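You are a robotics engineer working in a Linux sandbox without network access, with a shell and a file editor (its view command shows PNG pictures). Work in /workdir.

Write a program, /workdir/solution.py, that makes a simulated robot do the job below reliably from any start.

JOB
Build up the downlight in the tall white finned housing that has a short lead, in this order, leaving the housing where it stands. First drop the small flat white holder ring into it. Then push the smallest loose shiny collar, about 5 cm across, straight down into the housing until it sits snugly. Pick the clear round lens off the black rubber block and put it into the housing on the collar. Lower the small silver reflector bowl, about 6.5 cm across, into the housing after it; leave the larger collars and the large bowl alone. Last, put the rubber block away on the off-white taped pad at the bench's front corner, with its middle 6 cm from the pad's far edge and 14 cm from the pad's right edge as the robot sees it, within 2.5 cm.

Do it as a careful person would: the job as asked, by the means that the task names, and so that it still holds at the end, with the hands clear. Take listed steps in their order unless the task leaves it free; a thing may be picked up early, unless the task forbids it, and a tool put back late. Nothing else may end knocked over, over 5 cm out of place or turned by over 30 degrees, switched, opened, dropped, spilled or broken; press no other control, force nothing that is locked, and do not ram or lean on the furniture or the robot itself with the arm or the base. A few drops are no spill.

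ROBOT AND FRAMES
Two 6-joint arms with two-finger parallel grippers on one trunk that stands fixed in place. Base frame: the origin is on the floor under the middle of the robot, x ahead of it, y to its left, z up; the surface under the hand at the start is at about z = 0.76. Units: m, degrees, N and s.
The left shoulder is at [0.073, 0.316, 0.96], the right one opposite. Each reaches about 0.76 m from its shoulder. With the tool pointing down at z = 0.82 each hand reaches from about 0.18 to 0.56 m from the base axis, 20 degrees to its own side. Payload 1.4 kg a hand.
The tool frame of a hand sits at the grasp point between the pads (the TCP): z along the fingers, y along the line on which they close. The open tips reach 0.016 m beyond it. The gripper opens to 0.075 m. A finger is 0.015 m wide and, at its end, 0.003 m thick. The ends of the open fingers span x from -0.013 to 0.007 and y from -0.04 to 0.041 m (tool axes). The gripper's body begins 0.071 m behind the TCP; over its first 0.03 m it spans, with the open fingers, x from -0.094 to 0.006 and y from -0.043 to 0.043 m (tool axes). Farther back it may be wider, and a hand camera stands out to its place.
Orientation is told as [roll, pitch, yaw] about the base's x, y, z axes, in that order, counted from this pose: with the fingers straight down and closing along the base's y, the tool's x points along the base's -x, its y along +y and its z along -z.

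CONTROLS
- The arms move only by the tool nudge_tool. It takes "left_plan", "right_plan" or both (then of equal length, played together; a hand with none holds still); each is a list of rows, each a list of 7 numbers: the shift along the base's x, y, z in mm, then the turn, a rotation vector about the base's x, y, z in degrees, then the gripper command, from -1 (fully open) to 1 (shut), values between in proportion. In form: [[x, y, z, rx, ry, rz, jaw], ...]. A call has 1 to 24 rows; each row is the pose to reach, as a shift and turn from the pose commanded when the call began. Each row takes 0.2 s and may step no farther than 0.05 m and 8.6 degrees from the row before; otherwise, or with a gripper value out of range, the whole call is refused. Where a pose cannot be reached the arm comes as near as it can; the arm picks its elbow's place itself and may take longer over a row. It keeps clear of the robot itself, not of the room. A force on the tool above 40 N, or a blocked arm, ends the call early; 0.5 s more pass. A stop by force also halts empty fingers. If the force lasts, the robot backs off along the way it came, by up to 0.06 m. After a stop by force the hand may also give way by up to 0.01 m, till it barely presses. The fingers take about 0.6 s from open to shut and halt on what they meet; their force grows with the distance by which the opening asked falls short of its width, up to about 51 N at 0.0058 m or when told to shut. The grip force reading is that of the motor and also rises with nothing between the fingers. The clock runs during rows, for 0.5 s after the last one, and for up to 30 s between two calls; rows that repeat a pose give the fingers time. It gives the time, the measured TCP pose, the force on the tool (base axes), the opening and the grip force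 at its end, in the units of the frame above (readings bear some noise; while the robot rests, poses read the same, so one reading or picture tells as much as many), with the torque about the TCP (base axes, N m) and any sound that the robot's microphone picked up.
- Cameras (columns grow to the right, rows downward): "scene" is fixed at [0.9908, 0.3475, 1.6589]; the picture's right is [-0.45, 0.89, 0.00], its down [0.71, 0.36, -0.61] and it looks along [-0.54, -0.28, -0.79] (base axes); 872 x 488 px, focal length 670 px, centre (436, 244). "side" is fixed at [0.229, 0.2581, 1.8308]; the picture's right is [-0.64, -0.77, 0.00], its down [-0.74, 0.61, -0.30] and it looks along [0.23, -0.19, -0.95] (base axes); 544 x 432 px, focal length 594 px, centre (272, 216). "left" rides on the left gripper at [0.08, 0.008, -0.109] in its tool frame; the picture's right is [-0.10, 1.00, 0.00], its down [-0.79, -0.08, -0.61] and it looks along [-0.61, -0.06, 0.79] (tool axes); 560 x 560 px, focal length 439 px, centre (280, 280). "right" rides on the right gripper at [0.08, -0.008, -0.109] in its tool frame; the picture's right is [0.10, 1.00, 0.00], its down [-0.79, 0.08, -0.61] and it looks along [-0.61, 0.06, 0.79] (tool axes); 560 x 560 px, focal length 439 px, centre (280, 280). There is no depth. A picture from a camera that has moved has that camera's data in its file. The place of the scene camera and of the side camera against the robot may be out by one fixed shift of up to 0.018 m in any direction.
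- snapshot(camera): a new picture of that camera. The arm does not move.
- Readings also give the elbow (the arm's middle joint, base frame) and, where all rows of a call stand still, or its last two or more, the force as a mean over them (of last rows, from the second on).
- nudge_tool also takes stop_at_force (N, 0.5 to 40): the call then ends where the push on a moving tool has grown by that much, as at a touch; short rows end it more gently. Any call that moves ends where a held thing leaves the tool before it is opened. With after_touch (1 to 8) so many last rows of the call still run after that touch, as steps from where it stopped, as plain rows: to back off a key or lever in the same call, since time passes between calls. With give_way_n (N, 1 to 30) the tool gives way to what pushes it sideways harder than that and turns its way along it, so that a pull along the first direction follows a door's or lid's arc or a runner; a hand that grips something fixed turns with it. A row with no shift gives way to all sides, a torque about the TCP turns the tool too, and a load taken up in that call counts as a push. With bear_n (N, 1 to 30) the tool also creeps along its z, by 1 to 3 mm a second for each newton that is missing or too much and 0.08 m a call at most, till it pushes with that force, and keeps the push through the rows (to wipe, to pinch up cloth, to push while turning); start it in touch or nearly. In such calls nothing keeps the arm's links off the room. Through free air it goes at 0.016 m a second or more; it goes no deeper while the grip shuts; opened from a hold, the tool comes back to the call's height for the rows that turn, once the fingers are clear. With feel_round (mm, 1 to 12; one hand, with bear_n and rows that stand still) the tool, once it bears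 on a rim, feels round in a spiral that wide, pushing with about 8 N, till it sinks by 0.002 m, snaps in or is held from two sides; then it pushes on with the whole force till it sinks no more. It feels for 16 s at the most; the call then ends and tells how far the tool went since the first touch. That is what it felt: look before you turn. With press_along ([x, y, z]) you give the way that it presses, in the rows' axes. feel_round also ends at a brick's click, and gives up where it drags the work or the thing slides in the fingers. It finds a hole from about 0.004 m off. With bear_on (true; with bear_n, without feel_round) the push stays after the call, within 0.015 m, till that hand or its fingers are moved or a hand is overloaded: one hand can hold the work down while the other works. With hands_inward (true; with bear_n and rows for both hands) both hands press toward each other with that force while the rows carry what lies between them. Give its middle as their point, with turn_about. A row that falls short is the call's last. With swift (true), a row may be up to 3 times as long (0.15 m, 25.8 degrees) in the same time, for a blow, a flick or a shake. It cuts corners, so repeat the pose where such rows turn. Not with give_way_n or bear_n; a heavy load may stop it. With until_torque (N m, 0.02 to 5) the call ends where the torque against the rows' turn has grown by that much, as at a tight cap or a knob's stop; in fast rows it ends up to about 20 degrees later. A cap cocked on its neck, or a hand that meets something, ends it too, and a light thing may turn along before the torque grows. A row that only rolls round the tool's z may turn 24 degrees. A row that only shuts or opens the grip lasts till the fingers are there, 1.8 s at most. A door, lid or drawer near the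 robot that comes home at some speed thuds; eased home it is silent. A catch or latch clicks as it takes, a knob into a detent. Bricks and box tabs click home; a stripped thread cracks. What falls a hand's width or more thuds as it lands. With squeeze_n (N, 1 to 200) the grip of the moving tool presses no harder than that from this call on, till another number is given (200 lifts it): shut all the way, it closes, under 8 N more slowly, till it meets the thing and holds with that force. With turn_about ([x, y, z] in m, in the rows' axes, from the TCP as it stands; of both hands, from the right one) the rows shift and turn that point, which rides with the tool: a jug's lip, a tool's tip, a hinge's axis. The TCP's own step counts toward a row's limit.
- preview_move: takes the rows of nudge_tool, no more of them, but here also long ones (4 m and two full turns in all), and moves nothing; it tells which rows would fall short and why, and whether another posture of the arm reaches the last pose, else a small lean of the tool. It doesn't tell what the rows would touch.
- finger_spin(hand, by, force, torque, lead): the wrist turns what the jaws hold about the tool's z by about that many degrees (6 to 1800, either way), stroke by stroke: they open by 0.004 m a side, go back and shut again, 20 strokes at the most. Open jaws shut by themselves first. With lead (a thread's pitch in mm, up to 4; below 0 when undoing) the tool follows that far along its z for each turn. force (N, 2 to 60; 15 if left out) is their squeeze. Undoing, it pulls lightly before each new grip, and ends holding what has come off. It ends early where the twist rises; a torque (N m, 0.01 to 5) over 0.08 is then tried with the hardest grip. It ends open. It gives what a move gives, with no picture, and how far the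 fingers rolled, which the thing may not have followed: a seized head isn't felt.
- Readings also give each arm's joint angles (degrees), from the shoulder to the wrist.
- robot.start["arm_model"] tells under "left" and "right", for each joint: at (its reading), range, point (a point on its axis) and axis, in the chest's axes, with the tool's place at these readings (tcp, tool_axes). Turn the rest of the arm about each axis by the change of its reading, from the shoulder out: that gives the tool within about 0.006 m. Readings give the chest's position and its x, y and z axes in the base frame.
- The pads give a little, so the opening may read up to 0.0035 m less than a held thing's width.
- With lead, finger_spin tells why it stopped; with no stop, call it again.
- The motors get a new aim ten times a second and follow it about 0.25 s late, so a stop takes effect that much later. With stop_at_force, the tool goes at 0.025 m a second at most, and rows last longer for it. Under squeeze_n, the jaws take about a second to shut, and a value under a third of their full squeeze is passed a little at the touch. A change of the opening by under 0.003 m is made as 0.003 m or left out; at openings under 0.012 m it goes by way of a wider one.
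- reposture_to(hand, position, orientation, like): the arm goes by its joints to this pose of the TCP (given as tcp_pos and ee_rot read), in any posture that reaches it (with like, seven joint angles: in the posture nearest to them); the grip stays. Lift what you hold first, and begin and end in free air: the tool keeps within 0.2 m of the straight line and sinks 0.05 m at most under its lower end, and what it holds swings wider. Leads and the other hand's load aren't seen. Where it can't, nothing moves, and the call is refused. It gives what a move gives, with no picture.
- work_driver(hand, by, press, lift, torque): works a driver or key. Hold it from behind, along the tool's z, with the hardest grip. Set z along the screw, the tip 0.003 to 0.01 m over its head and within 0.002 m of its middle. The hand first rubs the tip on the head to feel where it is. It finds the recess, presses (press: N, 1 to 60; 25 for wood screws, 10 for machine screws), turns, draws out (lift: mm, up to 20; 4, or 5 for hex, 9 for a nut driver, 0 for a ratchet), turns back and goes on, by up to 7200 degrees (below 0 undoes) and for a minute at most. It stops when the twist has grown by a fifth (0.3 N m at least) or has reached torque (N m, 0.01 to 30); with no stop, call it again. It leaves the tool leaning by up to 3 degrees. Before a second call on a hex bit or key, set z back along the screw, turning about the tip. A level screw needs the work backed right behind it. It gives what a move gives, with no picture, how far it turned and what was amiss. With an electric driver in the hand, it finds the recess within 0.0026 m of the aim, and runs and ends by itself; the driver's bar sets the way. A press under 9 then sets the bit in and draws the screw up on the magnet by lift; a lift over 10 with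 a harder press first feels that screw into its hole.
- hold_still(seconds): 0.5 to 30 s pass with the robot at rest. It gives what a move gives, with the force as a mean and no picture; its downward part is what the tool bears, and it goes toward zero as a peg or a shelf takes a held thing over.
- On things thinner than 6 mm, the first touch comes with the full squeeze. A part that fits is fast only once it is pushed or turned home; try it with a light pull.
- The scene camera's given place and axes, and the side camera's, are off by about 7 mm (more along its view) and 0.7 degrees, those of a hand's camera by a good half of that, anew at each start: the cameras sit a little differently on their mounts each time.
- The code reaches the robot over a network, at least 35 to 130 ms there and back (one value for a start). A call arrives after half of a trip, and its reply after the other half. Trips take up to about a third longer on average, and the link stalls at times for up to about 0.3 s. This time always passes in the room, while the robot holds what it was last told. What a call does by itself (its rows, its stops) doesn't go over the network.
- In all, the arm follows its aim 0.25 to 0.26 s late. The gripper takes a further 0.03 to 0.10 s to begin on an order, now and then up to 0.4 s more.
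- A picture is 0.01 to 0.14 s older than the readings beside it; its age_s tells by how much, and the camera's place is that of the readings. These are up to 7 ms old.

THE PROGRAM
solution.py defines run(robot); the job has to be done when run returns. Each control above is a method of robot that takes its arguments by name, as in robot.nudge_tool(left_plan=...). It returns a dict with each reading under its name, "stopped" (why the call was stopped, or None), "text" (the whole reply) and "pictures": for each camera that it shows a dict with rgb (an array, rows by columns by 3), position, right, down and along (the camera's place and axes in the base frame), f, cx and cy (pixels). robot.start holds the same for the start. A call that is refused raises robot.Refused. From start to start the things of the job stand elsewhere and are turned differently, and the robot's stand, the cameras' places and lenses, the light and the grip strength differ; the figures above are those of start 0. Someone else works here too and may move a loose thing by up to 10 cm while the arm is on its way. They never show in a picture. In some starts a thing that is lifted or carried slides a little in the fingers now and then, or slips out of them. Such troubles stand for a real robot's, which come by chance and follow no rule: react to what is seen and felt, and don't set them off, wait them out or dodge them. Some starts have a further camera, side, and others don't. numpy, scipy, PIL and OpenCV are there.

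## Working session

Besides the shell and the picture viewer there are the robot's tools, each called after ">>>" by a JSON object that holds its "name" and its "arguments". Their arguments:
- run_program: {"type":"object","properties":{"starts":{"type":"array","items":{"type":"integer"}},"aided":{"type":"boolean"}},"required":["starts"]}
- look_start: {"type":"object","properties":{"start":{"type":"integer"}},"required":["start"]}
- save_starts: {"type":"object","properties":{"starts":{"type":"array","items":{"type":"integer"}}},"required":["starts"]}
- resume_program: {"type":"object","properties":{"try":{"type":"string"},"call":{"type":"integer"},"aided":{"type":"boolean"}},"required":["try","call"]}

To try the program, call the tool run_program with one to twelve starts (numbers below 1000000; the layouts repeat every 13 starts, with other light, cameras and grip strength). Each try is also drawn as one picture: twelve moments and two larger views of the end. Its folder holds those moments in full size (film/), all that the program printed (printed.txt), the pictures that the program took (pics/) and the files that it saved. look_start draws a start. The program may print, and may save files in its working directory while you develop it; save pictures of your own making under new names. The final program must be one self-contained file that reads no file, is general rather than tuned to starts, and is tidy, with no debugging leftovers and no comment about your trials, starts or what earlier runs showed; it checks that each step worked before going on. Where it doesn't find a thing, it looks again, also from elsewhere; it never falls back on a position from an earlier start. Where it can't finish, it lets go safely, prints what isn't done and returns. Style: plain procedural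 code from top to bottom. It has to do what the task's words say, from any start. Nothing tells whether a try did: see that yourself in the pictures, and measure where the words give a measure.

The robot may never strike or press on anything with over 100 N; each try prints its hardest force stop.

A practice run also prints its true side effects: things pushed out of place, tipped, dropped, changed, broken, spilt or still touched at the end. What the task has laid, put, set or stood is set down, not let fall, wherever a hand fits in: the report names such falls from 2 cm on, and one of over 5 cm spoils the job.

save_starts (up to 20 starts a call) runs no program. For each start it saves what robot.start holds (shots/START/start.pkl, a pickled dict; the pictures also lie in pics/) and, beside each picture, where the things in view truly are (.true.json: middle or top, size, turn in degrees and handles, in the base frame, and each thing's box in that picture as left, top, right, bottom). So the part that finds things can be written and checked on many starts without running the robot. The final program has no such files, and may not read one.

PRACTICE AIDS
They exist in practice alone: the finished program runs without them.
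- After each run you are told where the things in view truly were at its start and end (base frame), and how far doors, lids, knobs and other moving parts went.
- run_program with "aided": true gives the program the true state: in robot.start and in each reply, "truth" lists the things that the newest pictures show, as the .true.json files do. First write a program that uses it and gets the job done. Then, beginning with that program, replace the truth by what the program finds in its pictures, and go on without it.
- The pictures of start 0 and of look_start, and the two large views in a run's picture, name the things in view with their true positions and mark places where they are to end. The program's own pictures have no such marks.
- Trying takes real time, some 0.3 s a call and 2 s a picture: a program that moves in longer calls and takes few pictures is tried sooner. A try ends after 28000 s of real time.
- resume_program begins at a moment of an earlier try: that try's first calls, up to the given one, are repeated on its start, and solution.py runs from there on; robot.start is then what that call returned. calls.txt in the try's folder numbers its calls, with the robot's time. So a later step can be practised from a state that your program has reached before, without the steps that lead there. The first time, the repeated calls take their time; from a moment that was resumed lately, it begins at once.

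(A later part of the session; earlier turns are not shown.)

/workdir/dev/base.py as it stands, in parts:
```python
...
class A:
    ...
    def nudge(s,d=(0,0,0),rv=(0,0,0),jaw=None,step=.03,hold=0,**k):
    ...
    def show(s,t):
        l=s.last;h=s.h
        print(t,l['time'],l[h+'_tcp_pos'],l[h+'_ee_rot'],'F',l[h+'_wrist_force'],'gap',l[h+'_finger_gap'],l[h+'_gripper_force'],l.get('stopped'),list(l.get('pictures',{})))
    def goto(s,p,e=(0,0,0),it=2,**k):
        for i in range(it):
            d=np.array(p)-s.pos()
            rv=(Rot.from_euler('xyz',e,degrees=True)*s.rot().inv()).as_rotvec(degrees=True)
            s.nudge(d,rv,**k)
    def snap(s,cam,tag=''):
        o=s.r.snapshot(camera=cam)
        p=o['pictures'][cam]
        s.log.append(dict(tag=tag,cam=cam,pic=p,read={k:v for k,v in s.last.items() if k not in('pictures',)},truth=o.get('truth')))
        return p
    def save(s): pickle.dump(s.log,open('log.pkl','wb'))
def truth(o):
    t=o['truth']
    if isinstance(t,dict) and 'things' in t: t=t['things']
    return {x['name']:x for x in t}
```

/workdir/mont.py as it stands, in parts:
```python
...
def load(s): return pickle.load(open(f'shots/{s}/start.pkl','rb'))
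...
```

>>> {"name": "run_program", "arguments": {"starts": [1], "aided": true}}

```text
start 1: the program ran to its end; ended at 47 s after 41 calls; force stops 1, the hardest at 40 N; side effects: none; picture: runs/003_start1/film.png
truly, at the start (base frame, m): holder ring middle [0.569, 0.35, 0.762], turned 107.0 degrees; downlight housing middle [0.547, 0.088, 0.794], turned -76.0 degrees; reflector collar middle [0.36, 0.04, 0.774], turned -90.0 degrees; first housing mouth top [0.547, 0.088, 0.775], turned -68.0 degrees; lens middle [0.34, 0.14, 0.785], turned -90.0 degrees; reflector middle [0.38, 0.24, 0.776], turned -90.0 degrees; rubber block middle [0.34, 0.14, 0.772], turned -90.0 degrees; taped work pad top [0.334, -0.182, 0.762], turned -90.0 degrees; right torque collar middle [0.325, -0.305, 0.971], turned to 60.0 degrees (shut 0.0, open 200.0); electric screwdriver middle [0.326, -0.305, 1.085], turned -60.0 degrees; right driver bit middle [0.324, -0.305, 0.917], turned to -0.0 degrees (shut 0.0, open 360.0); right start lever middle [0.338, -0.326, 1.057], turned to -0.0 degrees (shut 0.0, open 4.0); tissue paper middle [0.264, -0.215, 0.762], its own corners [[0.224, -0.196, 0.762], [0.245, -0.255, 0.762], [0.303, -0.233, 0.762], [0.282, -0.175, 0.762]], 100% lying open; tissue paper middle [0.31, 0.356, 0.762], its own corners [[0.301, 0.353, 0.764], [0.306, 0.347, 0.76], [0.319, 0.358, 0.76], [0.313, 0.365, 0.76]], 100% lying open; small downlight housing middle [0.491, -0.169, 0.783], turned -90.0 degrees; large reflector collar middle [0.368, 0.702, 0.78], turned -22.0 degrees
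truly, at the end (base frame, m): holder ring middle [0.569, 0.35, 0.762], turned 107.0 degrees; downlight housing middle [0.547, 0.088, 0.794], turned -76.0 degrees; reflector collar middle [0.36, 0.04, 0.774], turned -90.0 degrees; first housing mouth top [0.547, 0.088, 0.775], turned -68.0 degrees; lens middle [0.34, 0.14, 0.785], turned -90.0 degrees; reflector middle [0.38, 0.24, 0.776], turned -90.0 degrees; rubber block middle [0.34, 0.14, 0.772], turned -90.0 degrees; taped work pad top [0.334, -0.182, 0.762], turned -90.0 degrees; tissue paper middle [0.31, 0.356, 0.762], its own corners [[0.301, 0.353, 0.764], [0.306, 0.347, 0.76], [0.319, 0.358, 0.76], [0.313, 0.365, 0.76]], 100% lying open; lead connector middle [0.46, 0.086, 0.763], turned -106.0 degrees; right torque collar middle [0.325, -0.305, 0.971], turned to 60.0 degrees (shut 0.0, open 200.0); electric screwdriver middle [0.326, -0.305, 1.085], turned -60.0 degrees; right driver bit middle [0.324, -0.305, 0.917], turned to -0.0 degrees (shut 0.0, open 360.0); right start lever middle [0.338, -0.326, 1.057], turned to -0.0 degrees (shut 0.0, open 4.0); tissue paper middle [0.264, -0.215, 0.762], its own corners [[0.224, -0.196, 0.762], [0.245, -0.255, 0.762], [0.303, -0.233, 0.762], [0.282, -0.175, 0.762]], 100% lying open; small downlight housing middle [0.491, -0.169, 0.783], turned -90.0 degrees
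truly, parts that move: right torque collar turns from 0 (shut) to 200 (open) degrees: 60 at the start, 60 to 60 on the way, 60 at the end; right driver bit turns from 0 (shut) to 360 (open) degrees: -0 at the start, -0 to -0 on the way, -0 at the end; right start lever turns from 0 (shut) to 4 (open) degrees: -0 at the start, -0 to -0 on the way, -0 at the end
gap 0.075 0.1 None []
nudge 9.9 [0.3501, 0.1318, 0.9799] [0.1, 0.0, -14.9] F [-0.4, 2.0, -0.7] gap 0.075 0.2 None []
nudge 11.7 [0.3501, 0.1313, 0.98] [0.1, 0.0, -15.1] F [1.8, -0.7, 0.3] gap 0.0 39.3 None []
nudge 15.1 [0.3503, 0.1317, 0.9792] [-0.1, -0.3, -104.5] F [3.7, -3.2, 1.4] gap 0.0 39.3 None []
nudge 15.9 [0.3481, 0.1302, 0.9797] [-0.3, 0.0, -105.2] F [0.9, -0.3, 0.5] gap 0.0 39.2 None []
nudge 18.0 [0.3483, 0.1304, 0.9798] [-0.4, -0.1, -105.3] F [0.4, -0.7, -0.1] gap 0.038 0.1 None []
nudge 19.8 [0.3483, 0.1303, 0.9798] [-0.4, 0.0, -105.4] F [-0.2, -0.1, -1.5] gap 0.075 0.0 None []
nudge 23.6 [0.3995, 0.2467, 1.0035] [0.6, -0.3, -1.0] F [-7.5, 0.9, -4.2] gap 0.075 0.1 None []
nudge 24.4 [0.4017, 0.2505, 1.0029] [0.2, -0.6, 0.1] F [2.2, -1.6, 2.1] gap 0.075 0.1 None []
nudge 27.6 [0.2664, -0.08, 1.0236] [0.1, -0.7, 1.1] F [-5.2, -3.9, -3.4] gap 0.075 0.1 None []
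nudge 28.4 [0.2701, -0.0802, 1.021] [-0.2, -0.4, -0.3] F [-0.3, -0.2, -0.3] gap 0.075 0.0 None []
nudge 30.6 [0.5271, 0.1035, 0.8757] [-0.6, -30.0, -21.6] F [-3.7, 2.7, 1.4] gap 0.075 0.1 None []
nudge 31.4 [0.5252, 0.0982, 0.8656] [-0.3, -29.3, -22.9] F [-4.9, 2.4, -0.4] gap 0.075 0.0 None []
nudge 32.5 [0.5339, 0.093, 0.8476] [0.0, -29.6, -23.0] F [3.1, -1.6, 1.2] gap 0.075 0.0 stopped in row 1 (left hand): the force on the tool passed its limit at 40 N (the readings are from after the stop); the commanded pose is now the measured one []
nudge 33.4 [0.5373, 0.0924, 0.8467] [0.0, -30.2, -23.0] F [-6.6, 3.4, 1.6] gap 0.075 0.1 None []
nudge 34.5 [0.5242, 0.0991, 0.8845] [0.0, -28.6, -22.9] F [-0.8, 0.3, -3.0] gap 0.075 0.0 None []
nudge 35.3 [0.5265, 0.0984, 0.8994] [0.0, -30.0, -23.2] F [-2.8, 1.5, -2.1] gap 0.075 0.1 None []
nudge 37.1 [0.3745, 0.0414, 0.9099] [0.2, -1.6, -20.3] F [-0.9, 1.2, -1.5] gap 0.075 0.1 None []
nudge 38.7 [0.3503, 0.0415, 0.7957] [-0.5, -29.2, -19.8] F [6.1, -3.5, -2.5] gap 0.075 0.1 None []
nudge 39.5 [0.3488, 0.0446, 0.799] [0.1, -29.7, -19.9] F [5.2, -3.6, -2.2] gap 0.075 0.0 None []
nudge 41.2 [0.3693, 0.04, 0.906] [0.5, -1.0, -19.7] F [-7.5, 5.0, -1.1] gap 0.075 0.0 None []
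nudge 43.3 [0.3914, 0.2397, 0.8952] [0.0, 0.9, -20.0] F [4.6, -1.5, 0.0] gap 0.075 0.0 None []
nudge 44.9 [0.3688, 0.2435, 0.8001] [0.0, -30.1, -20.1] F [4.3, -1.6, -1.8] gap 0.075 0.0 None []
nudge 45.6 [0.3687, 0.2437, 0.7999] [0.0, -30.0, -20.0] F [0.4, -0.6, -1.1] gap 0.075 0.0 None []
nudge 47.3 [0.3894, 0.2416, 0.9039] [-0.7, -0.7, -20.3] F [-7.9, 3.2, -1.3] gap 0.075 0.0 None []
```

```bash
cd /workdir; cat > dev/view.py <<'E'
import pickle,cv2,numpy as np,sys,glob
def mont(ims,cols=3,size=None,out='/tmp/m.png',gamma=1):
    if size: ims=[cv2.resize(i,(size,int(size*i.shape[0]/i.shape[1])),interpolation=cv2.INTER_AREA if size<i.shape[1] else cv2.INTER_CUBIC) for i in ims]
    h=max(i.shape[0] for i in ims); w=max(i.shape[1] for i in ims)
    cols=min(cols,len(ims)); rows=(len(ims)+cols-1)//cols
    m=np.zeros((rows*h,cols*w,3),np.uint8)
    for k,i in enumerate(ims):
        if i.ndim==2: i=np.dstack([i]*3)
        m[k//cols*h:k//cols*h+i.shape[0],k%cols*w:k%cols*w+i.shape[1]]=i
    if gamma!=1: m=(255*(m/255.)**gamma).astype(np.uint8)
    cv2.imwrite(out,m[...,::-1])
E
python3 -c "
import sys; sys.path.insert(0,'dev')
from view import *
L=pickle.load(open('runs/003_start1/log.pkl','rb'))
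print([(l['cam'],l['tag']) for l in L])
ims=[l['pic']['rgb'] for l in L if l['cam']=='right']
mont([ims[0],ims[2],ims[4]]+[L[i]['pic']['rgb'] for i in (3,5,6)],size=480,gamma=.7)
"
```

```text
[('left', 'shut'), ('left', 'half'), ('left', 'h'), ('left', 'h'), ('scene', 'h'), ('left', 'reflector collar'), ('left', 'reflector'), ('right', 'side open'), ('right', 'side shut'), ('right', 'back shut'), ('right', 'back half'), ('right', 'back open')]
```

View /tmp/m.png

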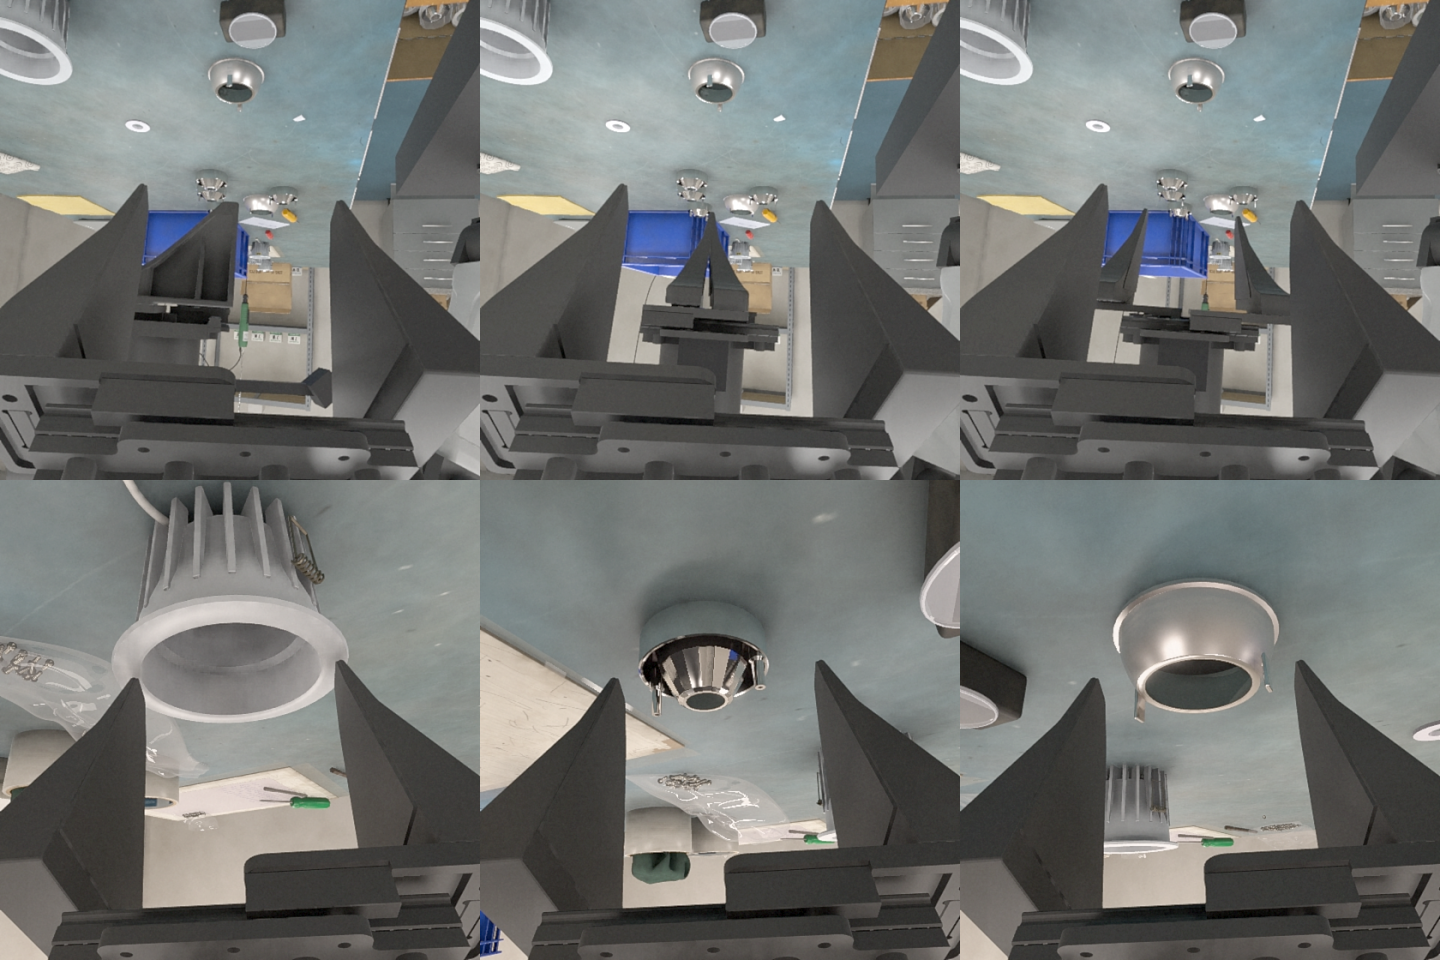

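```bash
cd /workdir; cat > dev/fing.py <<'E'
import sys; sys.path.insert(0,'dev')
from view import *
from scipy.spatial.transform import Rotation as Rot
L=pickle.load(open('runs/003_start1/log.pkl','rb'))
R0=np.diag([-1.,1,-1])
def rect(l,ax,off,span,res=.0002):
    p=l['pic']; r=l['read']
    t=np.array(r['left_tcp_pos']); R=Rot.from_euler('xyz',r['left_ee_rot'],degrees=True).as_matrix()@R0
    a=np.arange(span[0],span[1],res); z=np.arange(-.08,.04,res)
    A,Z=np.meshgrid(a,z)
    P=np.stack([A,A*0+off,Z],-1) if ax=='x' else np.stack([A*0+off,A,Z],-1)
    W=P@R.T+t-p['position']
    u=p['cx']+p['f']*(W@p['right'])/(W@p['along']); v=p['cy']+p['f']*(W@p['down'])/(W@p['along'])
    im=cv2.remap(p['rgb'],u.astype('f4'),v.astype('f4'),cv2.INTER_CUBIC)
    im=(255*(im/255.)**.6).astype('u1')
    for k in range(0,im.shape[1],50): im[:,k]=im[:,k]//2+np.array([127,0,0],'u1')
    for k in range(0,im.shape[0],50): im[k]=im[k]//2+np.array([127,0,0],'u1')
    return im
R=[l for l in L if l['cam']=='right']
for l in R: print(l['read']['left_tcp_pos'],l['read']['left_ee_rot'],l['read']['left_finger_gap'])
mont([rect(R[1],'x',0,(-.1,.02)),rect(R[3],'y',0,(-.06,.06))])
E
python3 dev/fing.py
```

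```text
[0.3991, 0.1998, 1.0004] [0.0, 0.1, 0.0] 0.075
[0.3991, 0.1998, 1.0004] [0.0, 0.1, 0.0] 0.075
[0.3991, 0.1998, 1.0004] [0.0, 0.1, 0.0] 0.075
[0.3991, 0.1998, 1.0004] [0.0, 0.1, 0.0] 0.075
[0.3991, 0.1998, 1.0004] [0.0, 0.1, 0.0] 0.075
```

View /tmp/m.png

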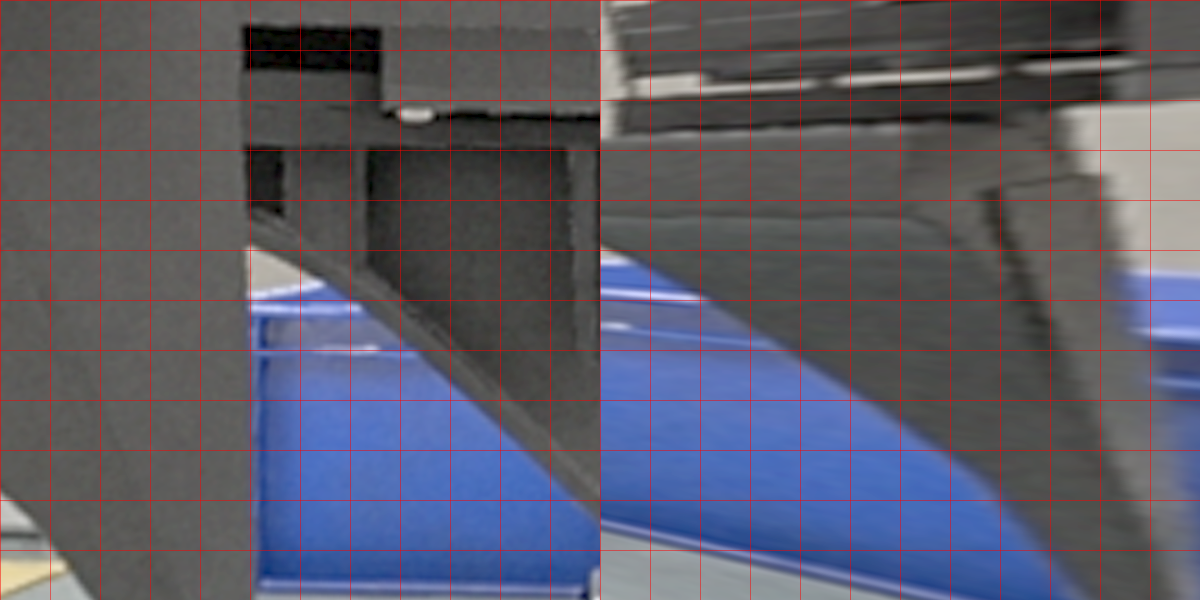

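```bash
cd /workdir; sed -i 's/^for l in R: print.*/R[1]["read"]=dict(left_tcp_pos=[.3501,.1313,.98],left_ee_rot=[.1,0,-15.1]); R[3]["read"]=dict(left_tcp_pos=[.3483,.1304,.9798],left_ee_rot=[-.4,-.1,-105.3])/' dev/fing.py; python3 dev/fing.py
```

```text
(no output)
```

View /tmp/m.png

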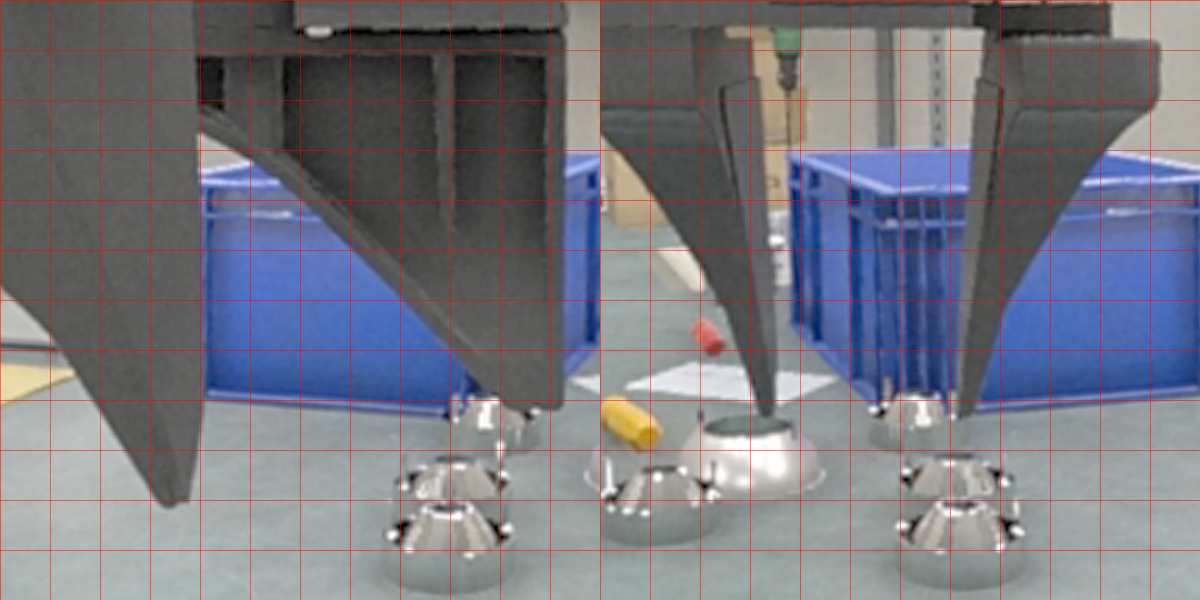

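```bash
cd /workdir; cat > dev/e3.py <<'E'
def E(yaw,tilt):
    return (Rot.from_euler('z',yaw,degrees=True)*Rot.from_euler('y',-tilt,degrees=True)).as_euler('xyz',degrees=True)
def run(robot):
    a=A(robot); a.show=lambda t:0
    T=truth(robot.start)
    a.goto([.35,.25,.98])
    c=np.array(T['downlight housing']['centre'])
    for dx,z,t in ((.075,.87,25),(.045,.87,12),(0,.87,0),(-.03,.88,0),(0,.87,25),(0.0,.86,40)):
        a.goto([c[0]+dx*.9,c[1]-dx*.44,z],E(-26,t))
        a.show=A.show.__get__(a); a.show('h'); a.show=lambda t:0
        a.snap('left','h')
    a.goto([c[0]-.05,c[1],.93],E(-23,0))
    for n in ['reflector collar','lens','reflector']:
        c=np.array(T[n]['centre'])
        for dx,z,t in ((0,.88,-10),(0,.83,-25),(0,.82,0),(-.02,.815,40),(0,.88,0)):
            a.goto([c[0]+dx,c[1],z],E(-10,t))
            a.snap('left',n)
    a.save()
E
cat dev/base.py dev/e3.py > solution.py
```

```text
(no output)
```

>>> {"name": "run_program", "arguments": {"starts": [3], "aided": true}}

```text
start 3: the program ran to its end; ended at 54 s after 67 calls; force stops 0; side effects: none; picture: runs/004_start3/film.png
truly, at the start (base frame, m): holder ring middle [0.587, 0.343, 0.762], turned 147.0 degrees; downlight housing middle [0.467, 0.103, 0.794], turned -89.0 degrees; reflector collar middle [0.36, 0.04, 0.774], turned -90.0 degrees; first housing mouth top [0.467, 0.103, 0.775], turned -81.0 degrees; lens middle [0.34, 0.14, 0.785], turned -90.0 degrees; reflector middle [0.38, 0.24, 0.776], turned -90.0 degrees; rubber block middle [0.34, 0.14, 0.772], turned -90.0 degrees; taped work pad top [0.334, -0.182, 0.762], turned -90.0 degrees; right driver bit middle [0.325, -0.305, 0.917], turned to -0.0 degrees (shut 0.0, open 360.0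); tape roll middle [0.449, -0.368, 0.786], turned -90.0 degrees; right torque collar middle [0.325, -0.305, 0.971], turned to 60.0 degrees (shut 0.0, open 200.0); right start lever middle [0.338, -0.326, 1.057], turned to -0.0 degrees (shut 0.0, open 4.0); LED test bulb middle [0.367, -0.501, 0.69], turned 0.0 degrees; electric screwdriver middle [0.326, -0.305, 1.085], turned -60.0 degrees; rail light plug middle [0.504, -0.511, 0.701], turned 180.0 degrees; tissue paper middle [0.264, -0.215, 0.762], its own corners [[0.224, -0.196, 0.762], [0.245, -0.255, 0.762], [0.303, -0.233, 0.762], [0.282, -0.175, 0.762]], 100% lying open
truly, at the end (base frame, m): holder ring middle [0.587, 0.343, 0.762], turned 147.0 degrees; downlight housing middle [0.467, 0.103, 0.794], turned -89.0 degrees; reflector collar middle [0.36, 0.04, 0.774], turned -90.0 degrees; first housing mouth top [0.467, 0.103, 0.775], turned -81.0 degrees; lens middle [0.34, 0.14, 0.785], turned -90.0 degrees; reflector middle [0.38, 0.24, 0.776], turned -90.0 degrees; rubber block middle [0.34, 0.14, 0.772], turned -90.0 degrees; taped work pad top [0.334, -0.182, 0.762], turned -90.0 degrees; right driver bit middle [0.325, -0.305, 0.917], turned to -0.0 degrees (shut 0.0, open 360.0); tape roll middle [0.449, -0.368, 0.786], turned -90.0 degrees; right torque collar middle [0.325, -0.305, 0.971], turned to 60.0 degrees (shut 0.0, open 200.0); lead connector middle [0.382, 0.12, 0.763], turned -119.0 degrees; tissue paper middle [0.31, 0.356, 0.762], its own corners [[0.301, 0.353, 0.764], [0.306, 0.347, 0.76], [0.319, 0.359, 0.76], [0.313, 0.365, 0.76]], 100% lying open; downlight lead middle [0.417, 0.104, 0.764]; right start lever middle [0.338, -0.326, 1.057], turned to -0.0 degrees (shut 0.0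, open 4.0); LED test bulb middle [0.367, -0.501, 0.69], turned 0.0 degrees
truly, parts that move: right driver bit turns from 0 (shut) to 360 (open) degrees: -0 at the start, -0 to -0 on the way, -0 at the end; right torque collar turns from 0 (shut) to 200 (open) degrees: 60 at the start, 60 to 60 on the way, 60 at the end; right start lever turns from 0 (shut) to 4 (open) degrees: -0 at the start, -0 to -0 on the way, -0 at the end
h 6.7 [0.5353, 0.0678, 0.8705] [0.4, -25.4, -26.4] F [-9.1, 4.3, -1.4] gap 0.075 0.2 None []
h 8.4 [0.5094, 0.0805, 0.8719] [-0.1, -12.2, -26.4] F [5.8, -2.0, 1.9] gap 0.075 0.0 None []
h 10.2 [0.4629, 0.1045, 0.8614] [-0.2, 1.3, -25.8] F [5.5, -2.9, 0.8] gap 0.075 0.2 None []
h 12.1 [0.4392, 0.1169, 0.876] [0.1, 0.2, -25.8] F [6.5, -3.8, -0.3] gap 0.075 0.0 None []
h 14.2 [0.4668, 0.1032, 0.8695] [0.3, -25.0, -26.3] F [4.7, -2.7, -0.1] gap 0.075 0.0 None []
h 16.3 [0.4671, 0.1031, 0.8596] [-0.3, -39.9, -25.8] F [3.7, -2.9, -0.6] gap 0.075 0.1 None []
```

```bash
cd /workdir; python3 -c "
import sys; sys.path.insert(0,'dev')
from view import *
L=pickle.load(open('runs/004_start3/log.pkl','rb'))
ims=[l['pic']['rgb'] for l in L]
mont([i[:400,80:480] for i in ims[:6]],size=480,gamma=.9)
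mont([ims[k][70:350,140:420] for k in (7,8,9,12,13,14,17,18,19)],size=420,gamma=.8,out='/tmp/m2.png')
"
```

```text
(no output)
```

View /tmp/m.png

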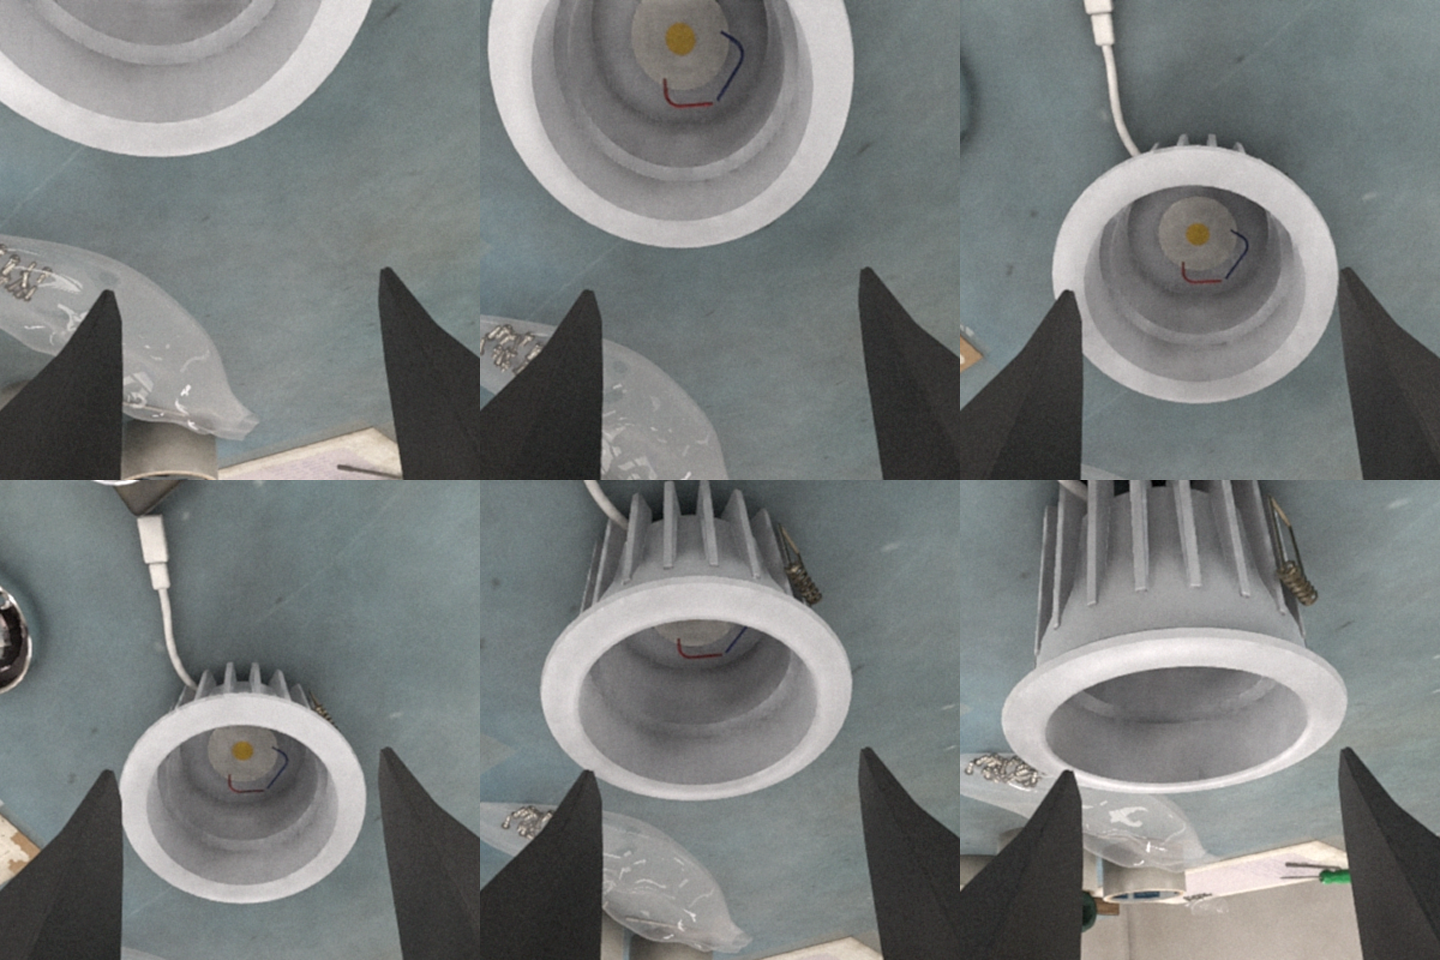

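View /tmp/m2.png

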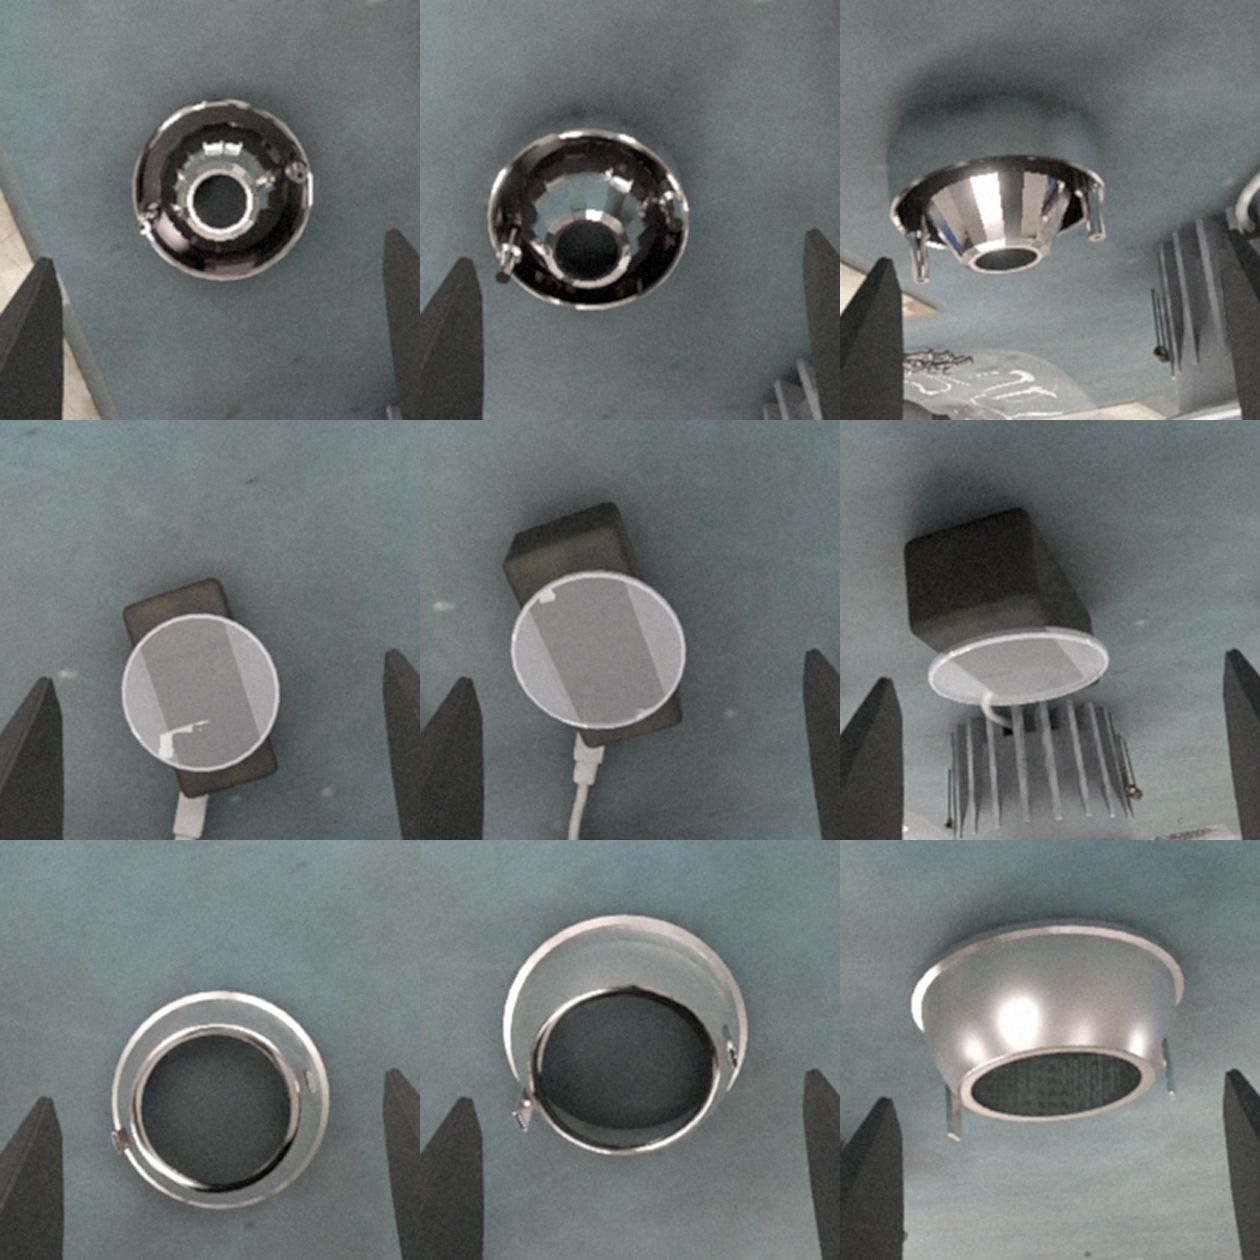

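```bash
cd /workdir; cat > dev/meas.py <<'E'
import sys; sys.path.insert(0,'dev')
from view import *
from scipy.spatial.transform import Rotation as Rot
from scipy.optimize import least_squares
from scipy.ndimage import map_coordinates, gaussian_filter
def proj(p,P):
    W=P-p['position']; z=W@p['along']
    return np.stack([p['cx']+p['f']*(W@p['right'])/z,p['cy']+p['f']*(W@p['down'])/z],-1)
def adj(p,c,x):
    R=Rot.from_rotvec([x[3],x[4],0]).as_matrix(); q=dict(p)
    q['position']=c+R@(p['position']-c)+x[:3]
    for k in('right','down','along'): q[k]=R@p[k]
    return q
th=np.linspace(0,2*np.pi,120,endpoint=False)
U=np.stack([np.cos(th),np.sin(th),0*th],-1)
def circ(c,r,z): return np.array([c[0],c[1],z])+r*U
def edge(g,uv,w,pol):
    t=np.roll(uv,-1,0)-np.roll(uv,1,0); n=np.stack([t[:,1],-t[:,0]],-1); n/=np.linalg.norm(n,axis=1)[:,None]
    n*=np.sign(np.sum(n*(uv-uv.mean(0)),1))[:,None]
    s=np.arange(-w,w+.01,.25)
    P=uv[:,None]+s[None,:,None]*n[:,None]
    v=map_coordinates(g,[P[...,1]-.5,P[...,0]-.5],order=1,mode='nearest')
    d=np.gradient(v,axis=1)*4; d=d*pol if pol else abs(d)
    k=d.argmax(1); dark=v.min(1)<55
    return uv+s[k][:,None]*n,n,d.max(1)*~dark
if __name__=='__main__':
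    L=pickle.load(open('runs/004_start3/log.pkl','rb'))
    c=np.array([.467,.103,.828]); idx=[1,2,3,4,5]
    P=[L[i]['pic'] for i in idx]; G=[gaussian_filter(p['rgb'].mean(2),.7) for p in P]
    x=np.zeros(5*len(P)+2); x[-2:]=[.0355,.828]
    # coarse
    for i,(p,g) in enumerate(zip(P,G)):
        best=max(((np.minimum(edge(g,proj(adj(p,c,np.array([a,b,0,0,0])),circ(c,.0465,.826)),2,-1)[2],15).sum(),a,b) for a in np.arange(-.015,.015,.0015) for b in np.arange(-.015,.015,.0015)))
        x[5*i:5*i+2]=best[1:]
    for w in (8,6,4,3,2,2):
        O=[]
        for i,(p,g) in enumerate(zip(P,G)):
            q=adj(p,c,x[5*i:5*i+5])
            O.append((edge(g,proj(q,circ(c,.0465,.826)),w,-1),edge(g,proj(q,circ(c,*x[-2:])),w,1)))
        def f(x):
            r=[]
            for i,p in enumerate(P):
                q=adj(p,c,x[5*i:5*i+5])
                for (e,n,s),C in zip(O[i],(circ(c,.0465,.826),circ(c,*x[-2:]))):
                    r.append(np.sum((proj(q,C)-e)*n,1)*(s>3))
            return np.concatenate(r)
        x=least_squares(f,x,loss='soft_l1',f_scale=.4,x_scale=.001).x
    print(np.round(x[:-2].reshape(-1,5)*[1e3,1e3,1e3,57.3,57.3],1),x[-2:])
    Q=[adj(p,c,x[5*i:5*i+5]) for i,p in enumerate(P)]
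    # edge energy over (r,z)
    rs=np.arange(.002,.04,.00025); zs=np.arange(.83,.76,-.00025)
    S=np.zeros((len(zs),len(rs),3))
    for ch,i in enumerate((0,1,3)):
        g=G[i]; gy,gx=np.gradient(gaussian_filter(g,.7))
        far=U@np.array([.9,-.44,0])>-.2
        for a,z in enumerate(zs):
            uv=proj(Q[i],np.array([c[0],c[1],z])+rs[:,None,None]*U[far]); uv2=proj(Q[i],np.array([c[0],c[1],z])+(rs[:,None,None]+.0005)*U[far])
            f=lambda u:map_coordinates(g,[u[...,1]-.5,u[...,0]-.5],order=1,mode='nearest')
            S[a,:,ch]=abs(np.median(f(uv2)-f(uv),1))
    im=cv2.resize(np.clip(S*50,0,255).astype('u1'),None,fx=3,fy=3)
    im[::60]=90; im[:,36::60]=90
    mont([im])
E
python3 dev/meas.py
```

```text
[[ -5.9  12.2   0.9   2.9   4.2]
 [ -6.2   6.6   1.3   1.8   3.9]
 [ -6.8   5.5  -0.4   1.8   4. ]
 [ -6.5   9.   -6.4   3.2   3.5]
 [ -4.6   7.6 -11.4   3.6   3.1]] [0.03570992 0.82727688]
```

View /tmp/m.png

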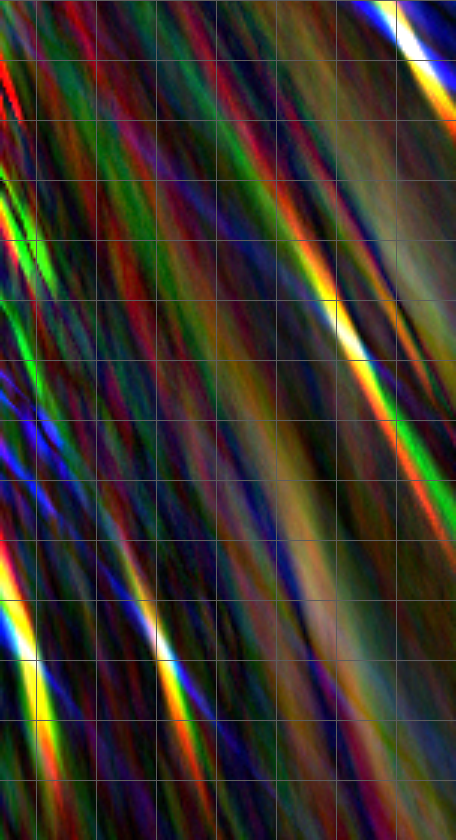

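```bash
cd /workdir; cat > dev/e4.py <<'E'
def RM(yaw,tilt): return Rot.from_euler('z',yaw,degrees=True)*Rot.from_euler('y',-tilt,degrees=True)
def run(robot):
    a=A(robot); a.show=lambda t:0
    T=truth(robot.start)
    c=np.array(T['downlight housing']['centre'])
    yaw=np.degrees(np.arctan2(c[1]-.3,c[0]-.06))
    p=np.array([c[0]-.02,c[1],.89]); R=RM(yaw,30)
    a.last=robot.reposture_to(hand='left',position=p.tolist(),orientation=R.as_euler('xyz',degrees=True).tolist())
    print(a.last['text'][:700])
    log=[]
    def rec(tag,snap=False):
        e=dict(tag=tag,p=p.copy(),R=R.as_matrix(),read={k:v for k,v in a.last.items() if k not in('pictures','truth')})
        if snap: e['pic']=robot.snapshot(camera='left')['pictures']['left']
        log.append(e)
    rec('start',True)
    for ax in range(3):
        for s in [1]*6+[-1]*12+[1]*6:
            d=np.zeros(3); d[ax]=s*.002
            a.nudge(d); p+=d; rec(f'ax{ax}',len(log)%3==0)
    rng=np.random.default_rng(0); p0=p.copy(); Rz=R
    for i in range(30):
        t=p0+rng.uniform(-1,1,3)*[.02,.02,.015]; Rt=Rot.from_rotvec(rng.uniform(-3,3,3),degrees=True)*Rz
        a.nudge(t-p,(Rt*R.inv()).as_rotvec(degrees=True),step=.01); p=t.copy(); R=Rt; rec('rand',i%2==0)
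        if i%5==0:
            a.last=robot.hold_still(seconds=2); rec('hold')
    pickle.dump(dict(log=log,model=robot.start['arm_model'],c=c),open('log.pkl','wb'))
E
cat dev/base.py dev/e4.py > solution.py
```

```text
(no output)
```

>>> {"name": "run_program", "arguments": {"starts": [8], "aided": true}}

```text
start 8: the program ran to its end; ended at 114 s after 149 calls; force stops 0; side effects: none; picture: runs/005_start8/film.png
truly, at the start (base frame, m): holder ring middle [0.593, 0.202, 0.762], turned 20.0 degrees; downlight housing middle [0.572, 0.058, 0.794], turned 121.0 degrees; reflector collar middle [0.41, -0.01, 0.774], turned -90.0 degrees; first housing mouth top [0.572, 0.058, 0.775], turned 129.0 degrees; lens middle [0.39, 0.09, 0.785], turned -90.0 degrees; reflector middle [0.43, 0.19, 0.776], turned -90.0 degrees; rubber block middle [0.39, 0.09, 0.772], turned -90.0 degrees; taped work pad top [0.384, -0.232, 0.762], turned -90.0 degrees; right torque collar middle [0.375, -0.355, 0.971], turned to 60.0 degrees (shut 0.0, open 200.0); electric screwdriver middle [0.376, -0.355, 1.085], turned -60.0 degrees; right driver bit middle [0.375, -0.355, 0.917], turned to -0.0 degrees (shut 0.0, open 360.0); tissue paper middle [0.314, -0.265, 0.762], its own corners [[0.274, -0.246, 0.762], [0.295, -0.305, 0.762], [0.353, -0.283, 0.762], [0.332, -0.225, 0.762]], 100% lying open; right start lever middle [0.388, -0.376, 1.057], turned to -0.0 degrees (shut 0.0, open 4.0); tissue paper middle [0.36, 0.306, 0.762], its own corners [[0.351, 0.303, 0.764], [0.356, 0.297, 0.76], [0.369, 0.309, 0.76], [0.363, 0.315, 0.76]], 100% lying open; large reflector collar middle [0.418, 0.652, 0.78], turned -22.0 degrees; small downlight housing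 middle [0.541, -0.219, 0.783], turned -90.0 degrees
truly, at the end (base frame, m): holder ring middle [0.593, 0.202, 0.762], turned 20.0 degrees; downlight housing middle [0.572, 0.058, 0.794], turned 121.0 degrees; reflector collar middle [0.41, -0.01, 0.774], turned -90.0 degrees; first housing mouth top [0.572, 0.058, 0.775], turned 129.0 degrees; lens middle [0.39, 0.09, 0.785], turned -90.0 degrees; reflector middle [0.43, 0.19, 0.776], turned -90.0 degrees; rubber block middle [0.39, 0.09, 0.772], turned -90.0 degrees; taped work pad top [0.384, -0.232, 0.762], turned -90.0 degrees; downlight lead middle [0.616, 0.081, 0.764]; lead connector middle [0.655, 0.084, 0.763], turned 91.0 degrees; screw middle [0.59, -0.115, 0.762], turned 105.0 degrees; screw middle [0.615, -0.112, 0.762], turned 106.0 degrees; screw middle [0.598, -0.116, 0.766], turned -80.0 degrees; screw middle [0.578, -0.119, 0.762], turned 98.0 degrees; screw middle [0.598, -0.117, 0.762], turned 100.0 degrees; screw middle [0.607, -0.113, 0.762], turned -78.0 degrees
truly, parts that move: right torque collar turns from 0 (shut) to 200 (open) degrees: 60 at the start, 60 to 60 on the way, 60 at the end; right driver bit turns from 0 (shut) to 360 (open) degrees: -0 at the start, -0 to -0 on the way, -0 at the end; right start lever turns from 0 (shut) to 4 (open) degrees: -0 at the start, -0 to -0 on the way, -0 at the end
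time: 1.5
left_tcp_pos: [0.5496, 0.054, 0.8943]
left_ee_rot: [-0.1, -30.5, -25.9]
left_wrist_force: [-9.4, 4.3, -1.4]
left_ft_torque: [-0.07, 0.03, -0.06]
left_finger_gap: 0.0749
left_gripper_force: 0.0
left_joint angles: [26.7, 46.7, 0.0, 61.1, 41.7, 90.3, 0.7]
left_elbow: [0.249, 0.2051, 1.1411]
right_tcp_pos: [0.2617, -0.0805, 1.0198]
right_ee_rot: [0.1, -0.4, 0.2]
right_wrist_force: [0.3, 0.1, 0.0]
right_ft_torque: [0.0, 0.02, 0.01]
right_finger_gap: 0.0749
right_gripper_force: 0.0
right_joint angles: [41.9, 13.1, 0.0, 80.8, 85.8, 90.2, 41.7]
right_elbow: [0.119, -0.247, 1.2172]
chest position: [0.0, 0.0, 0.9599]
chest axes: [[1.0, -0.0002, 0.0], [0.0002, 1.0, 0.0], [0.0, 0.0, 1.0]]
```

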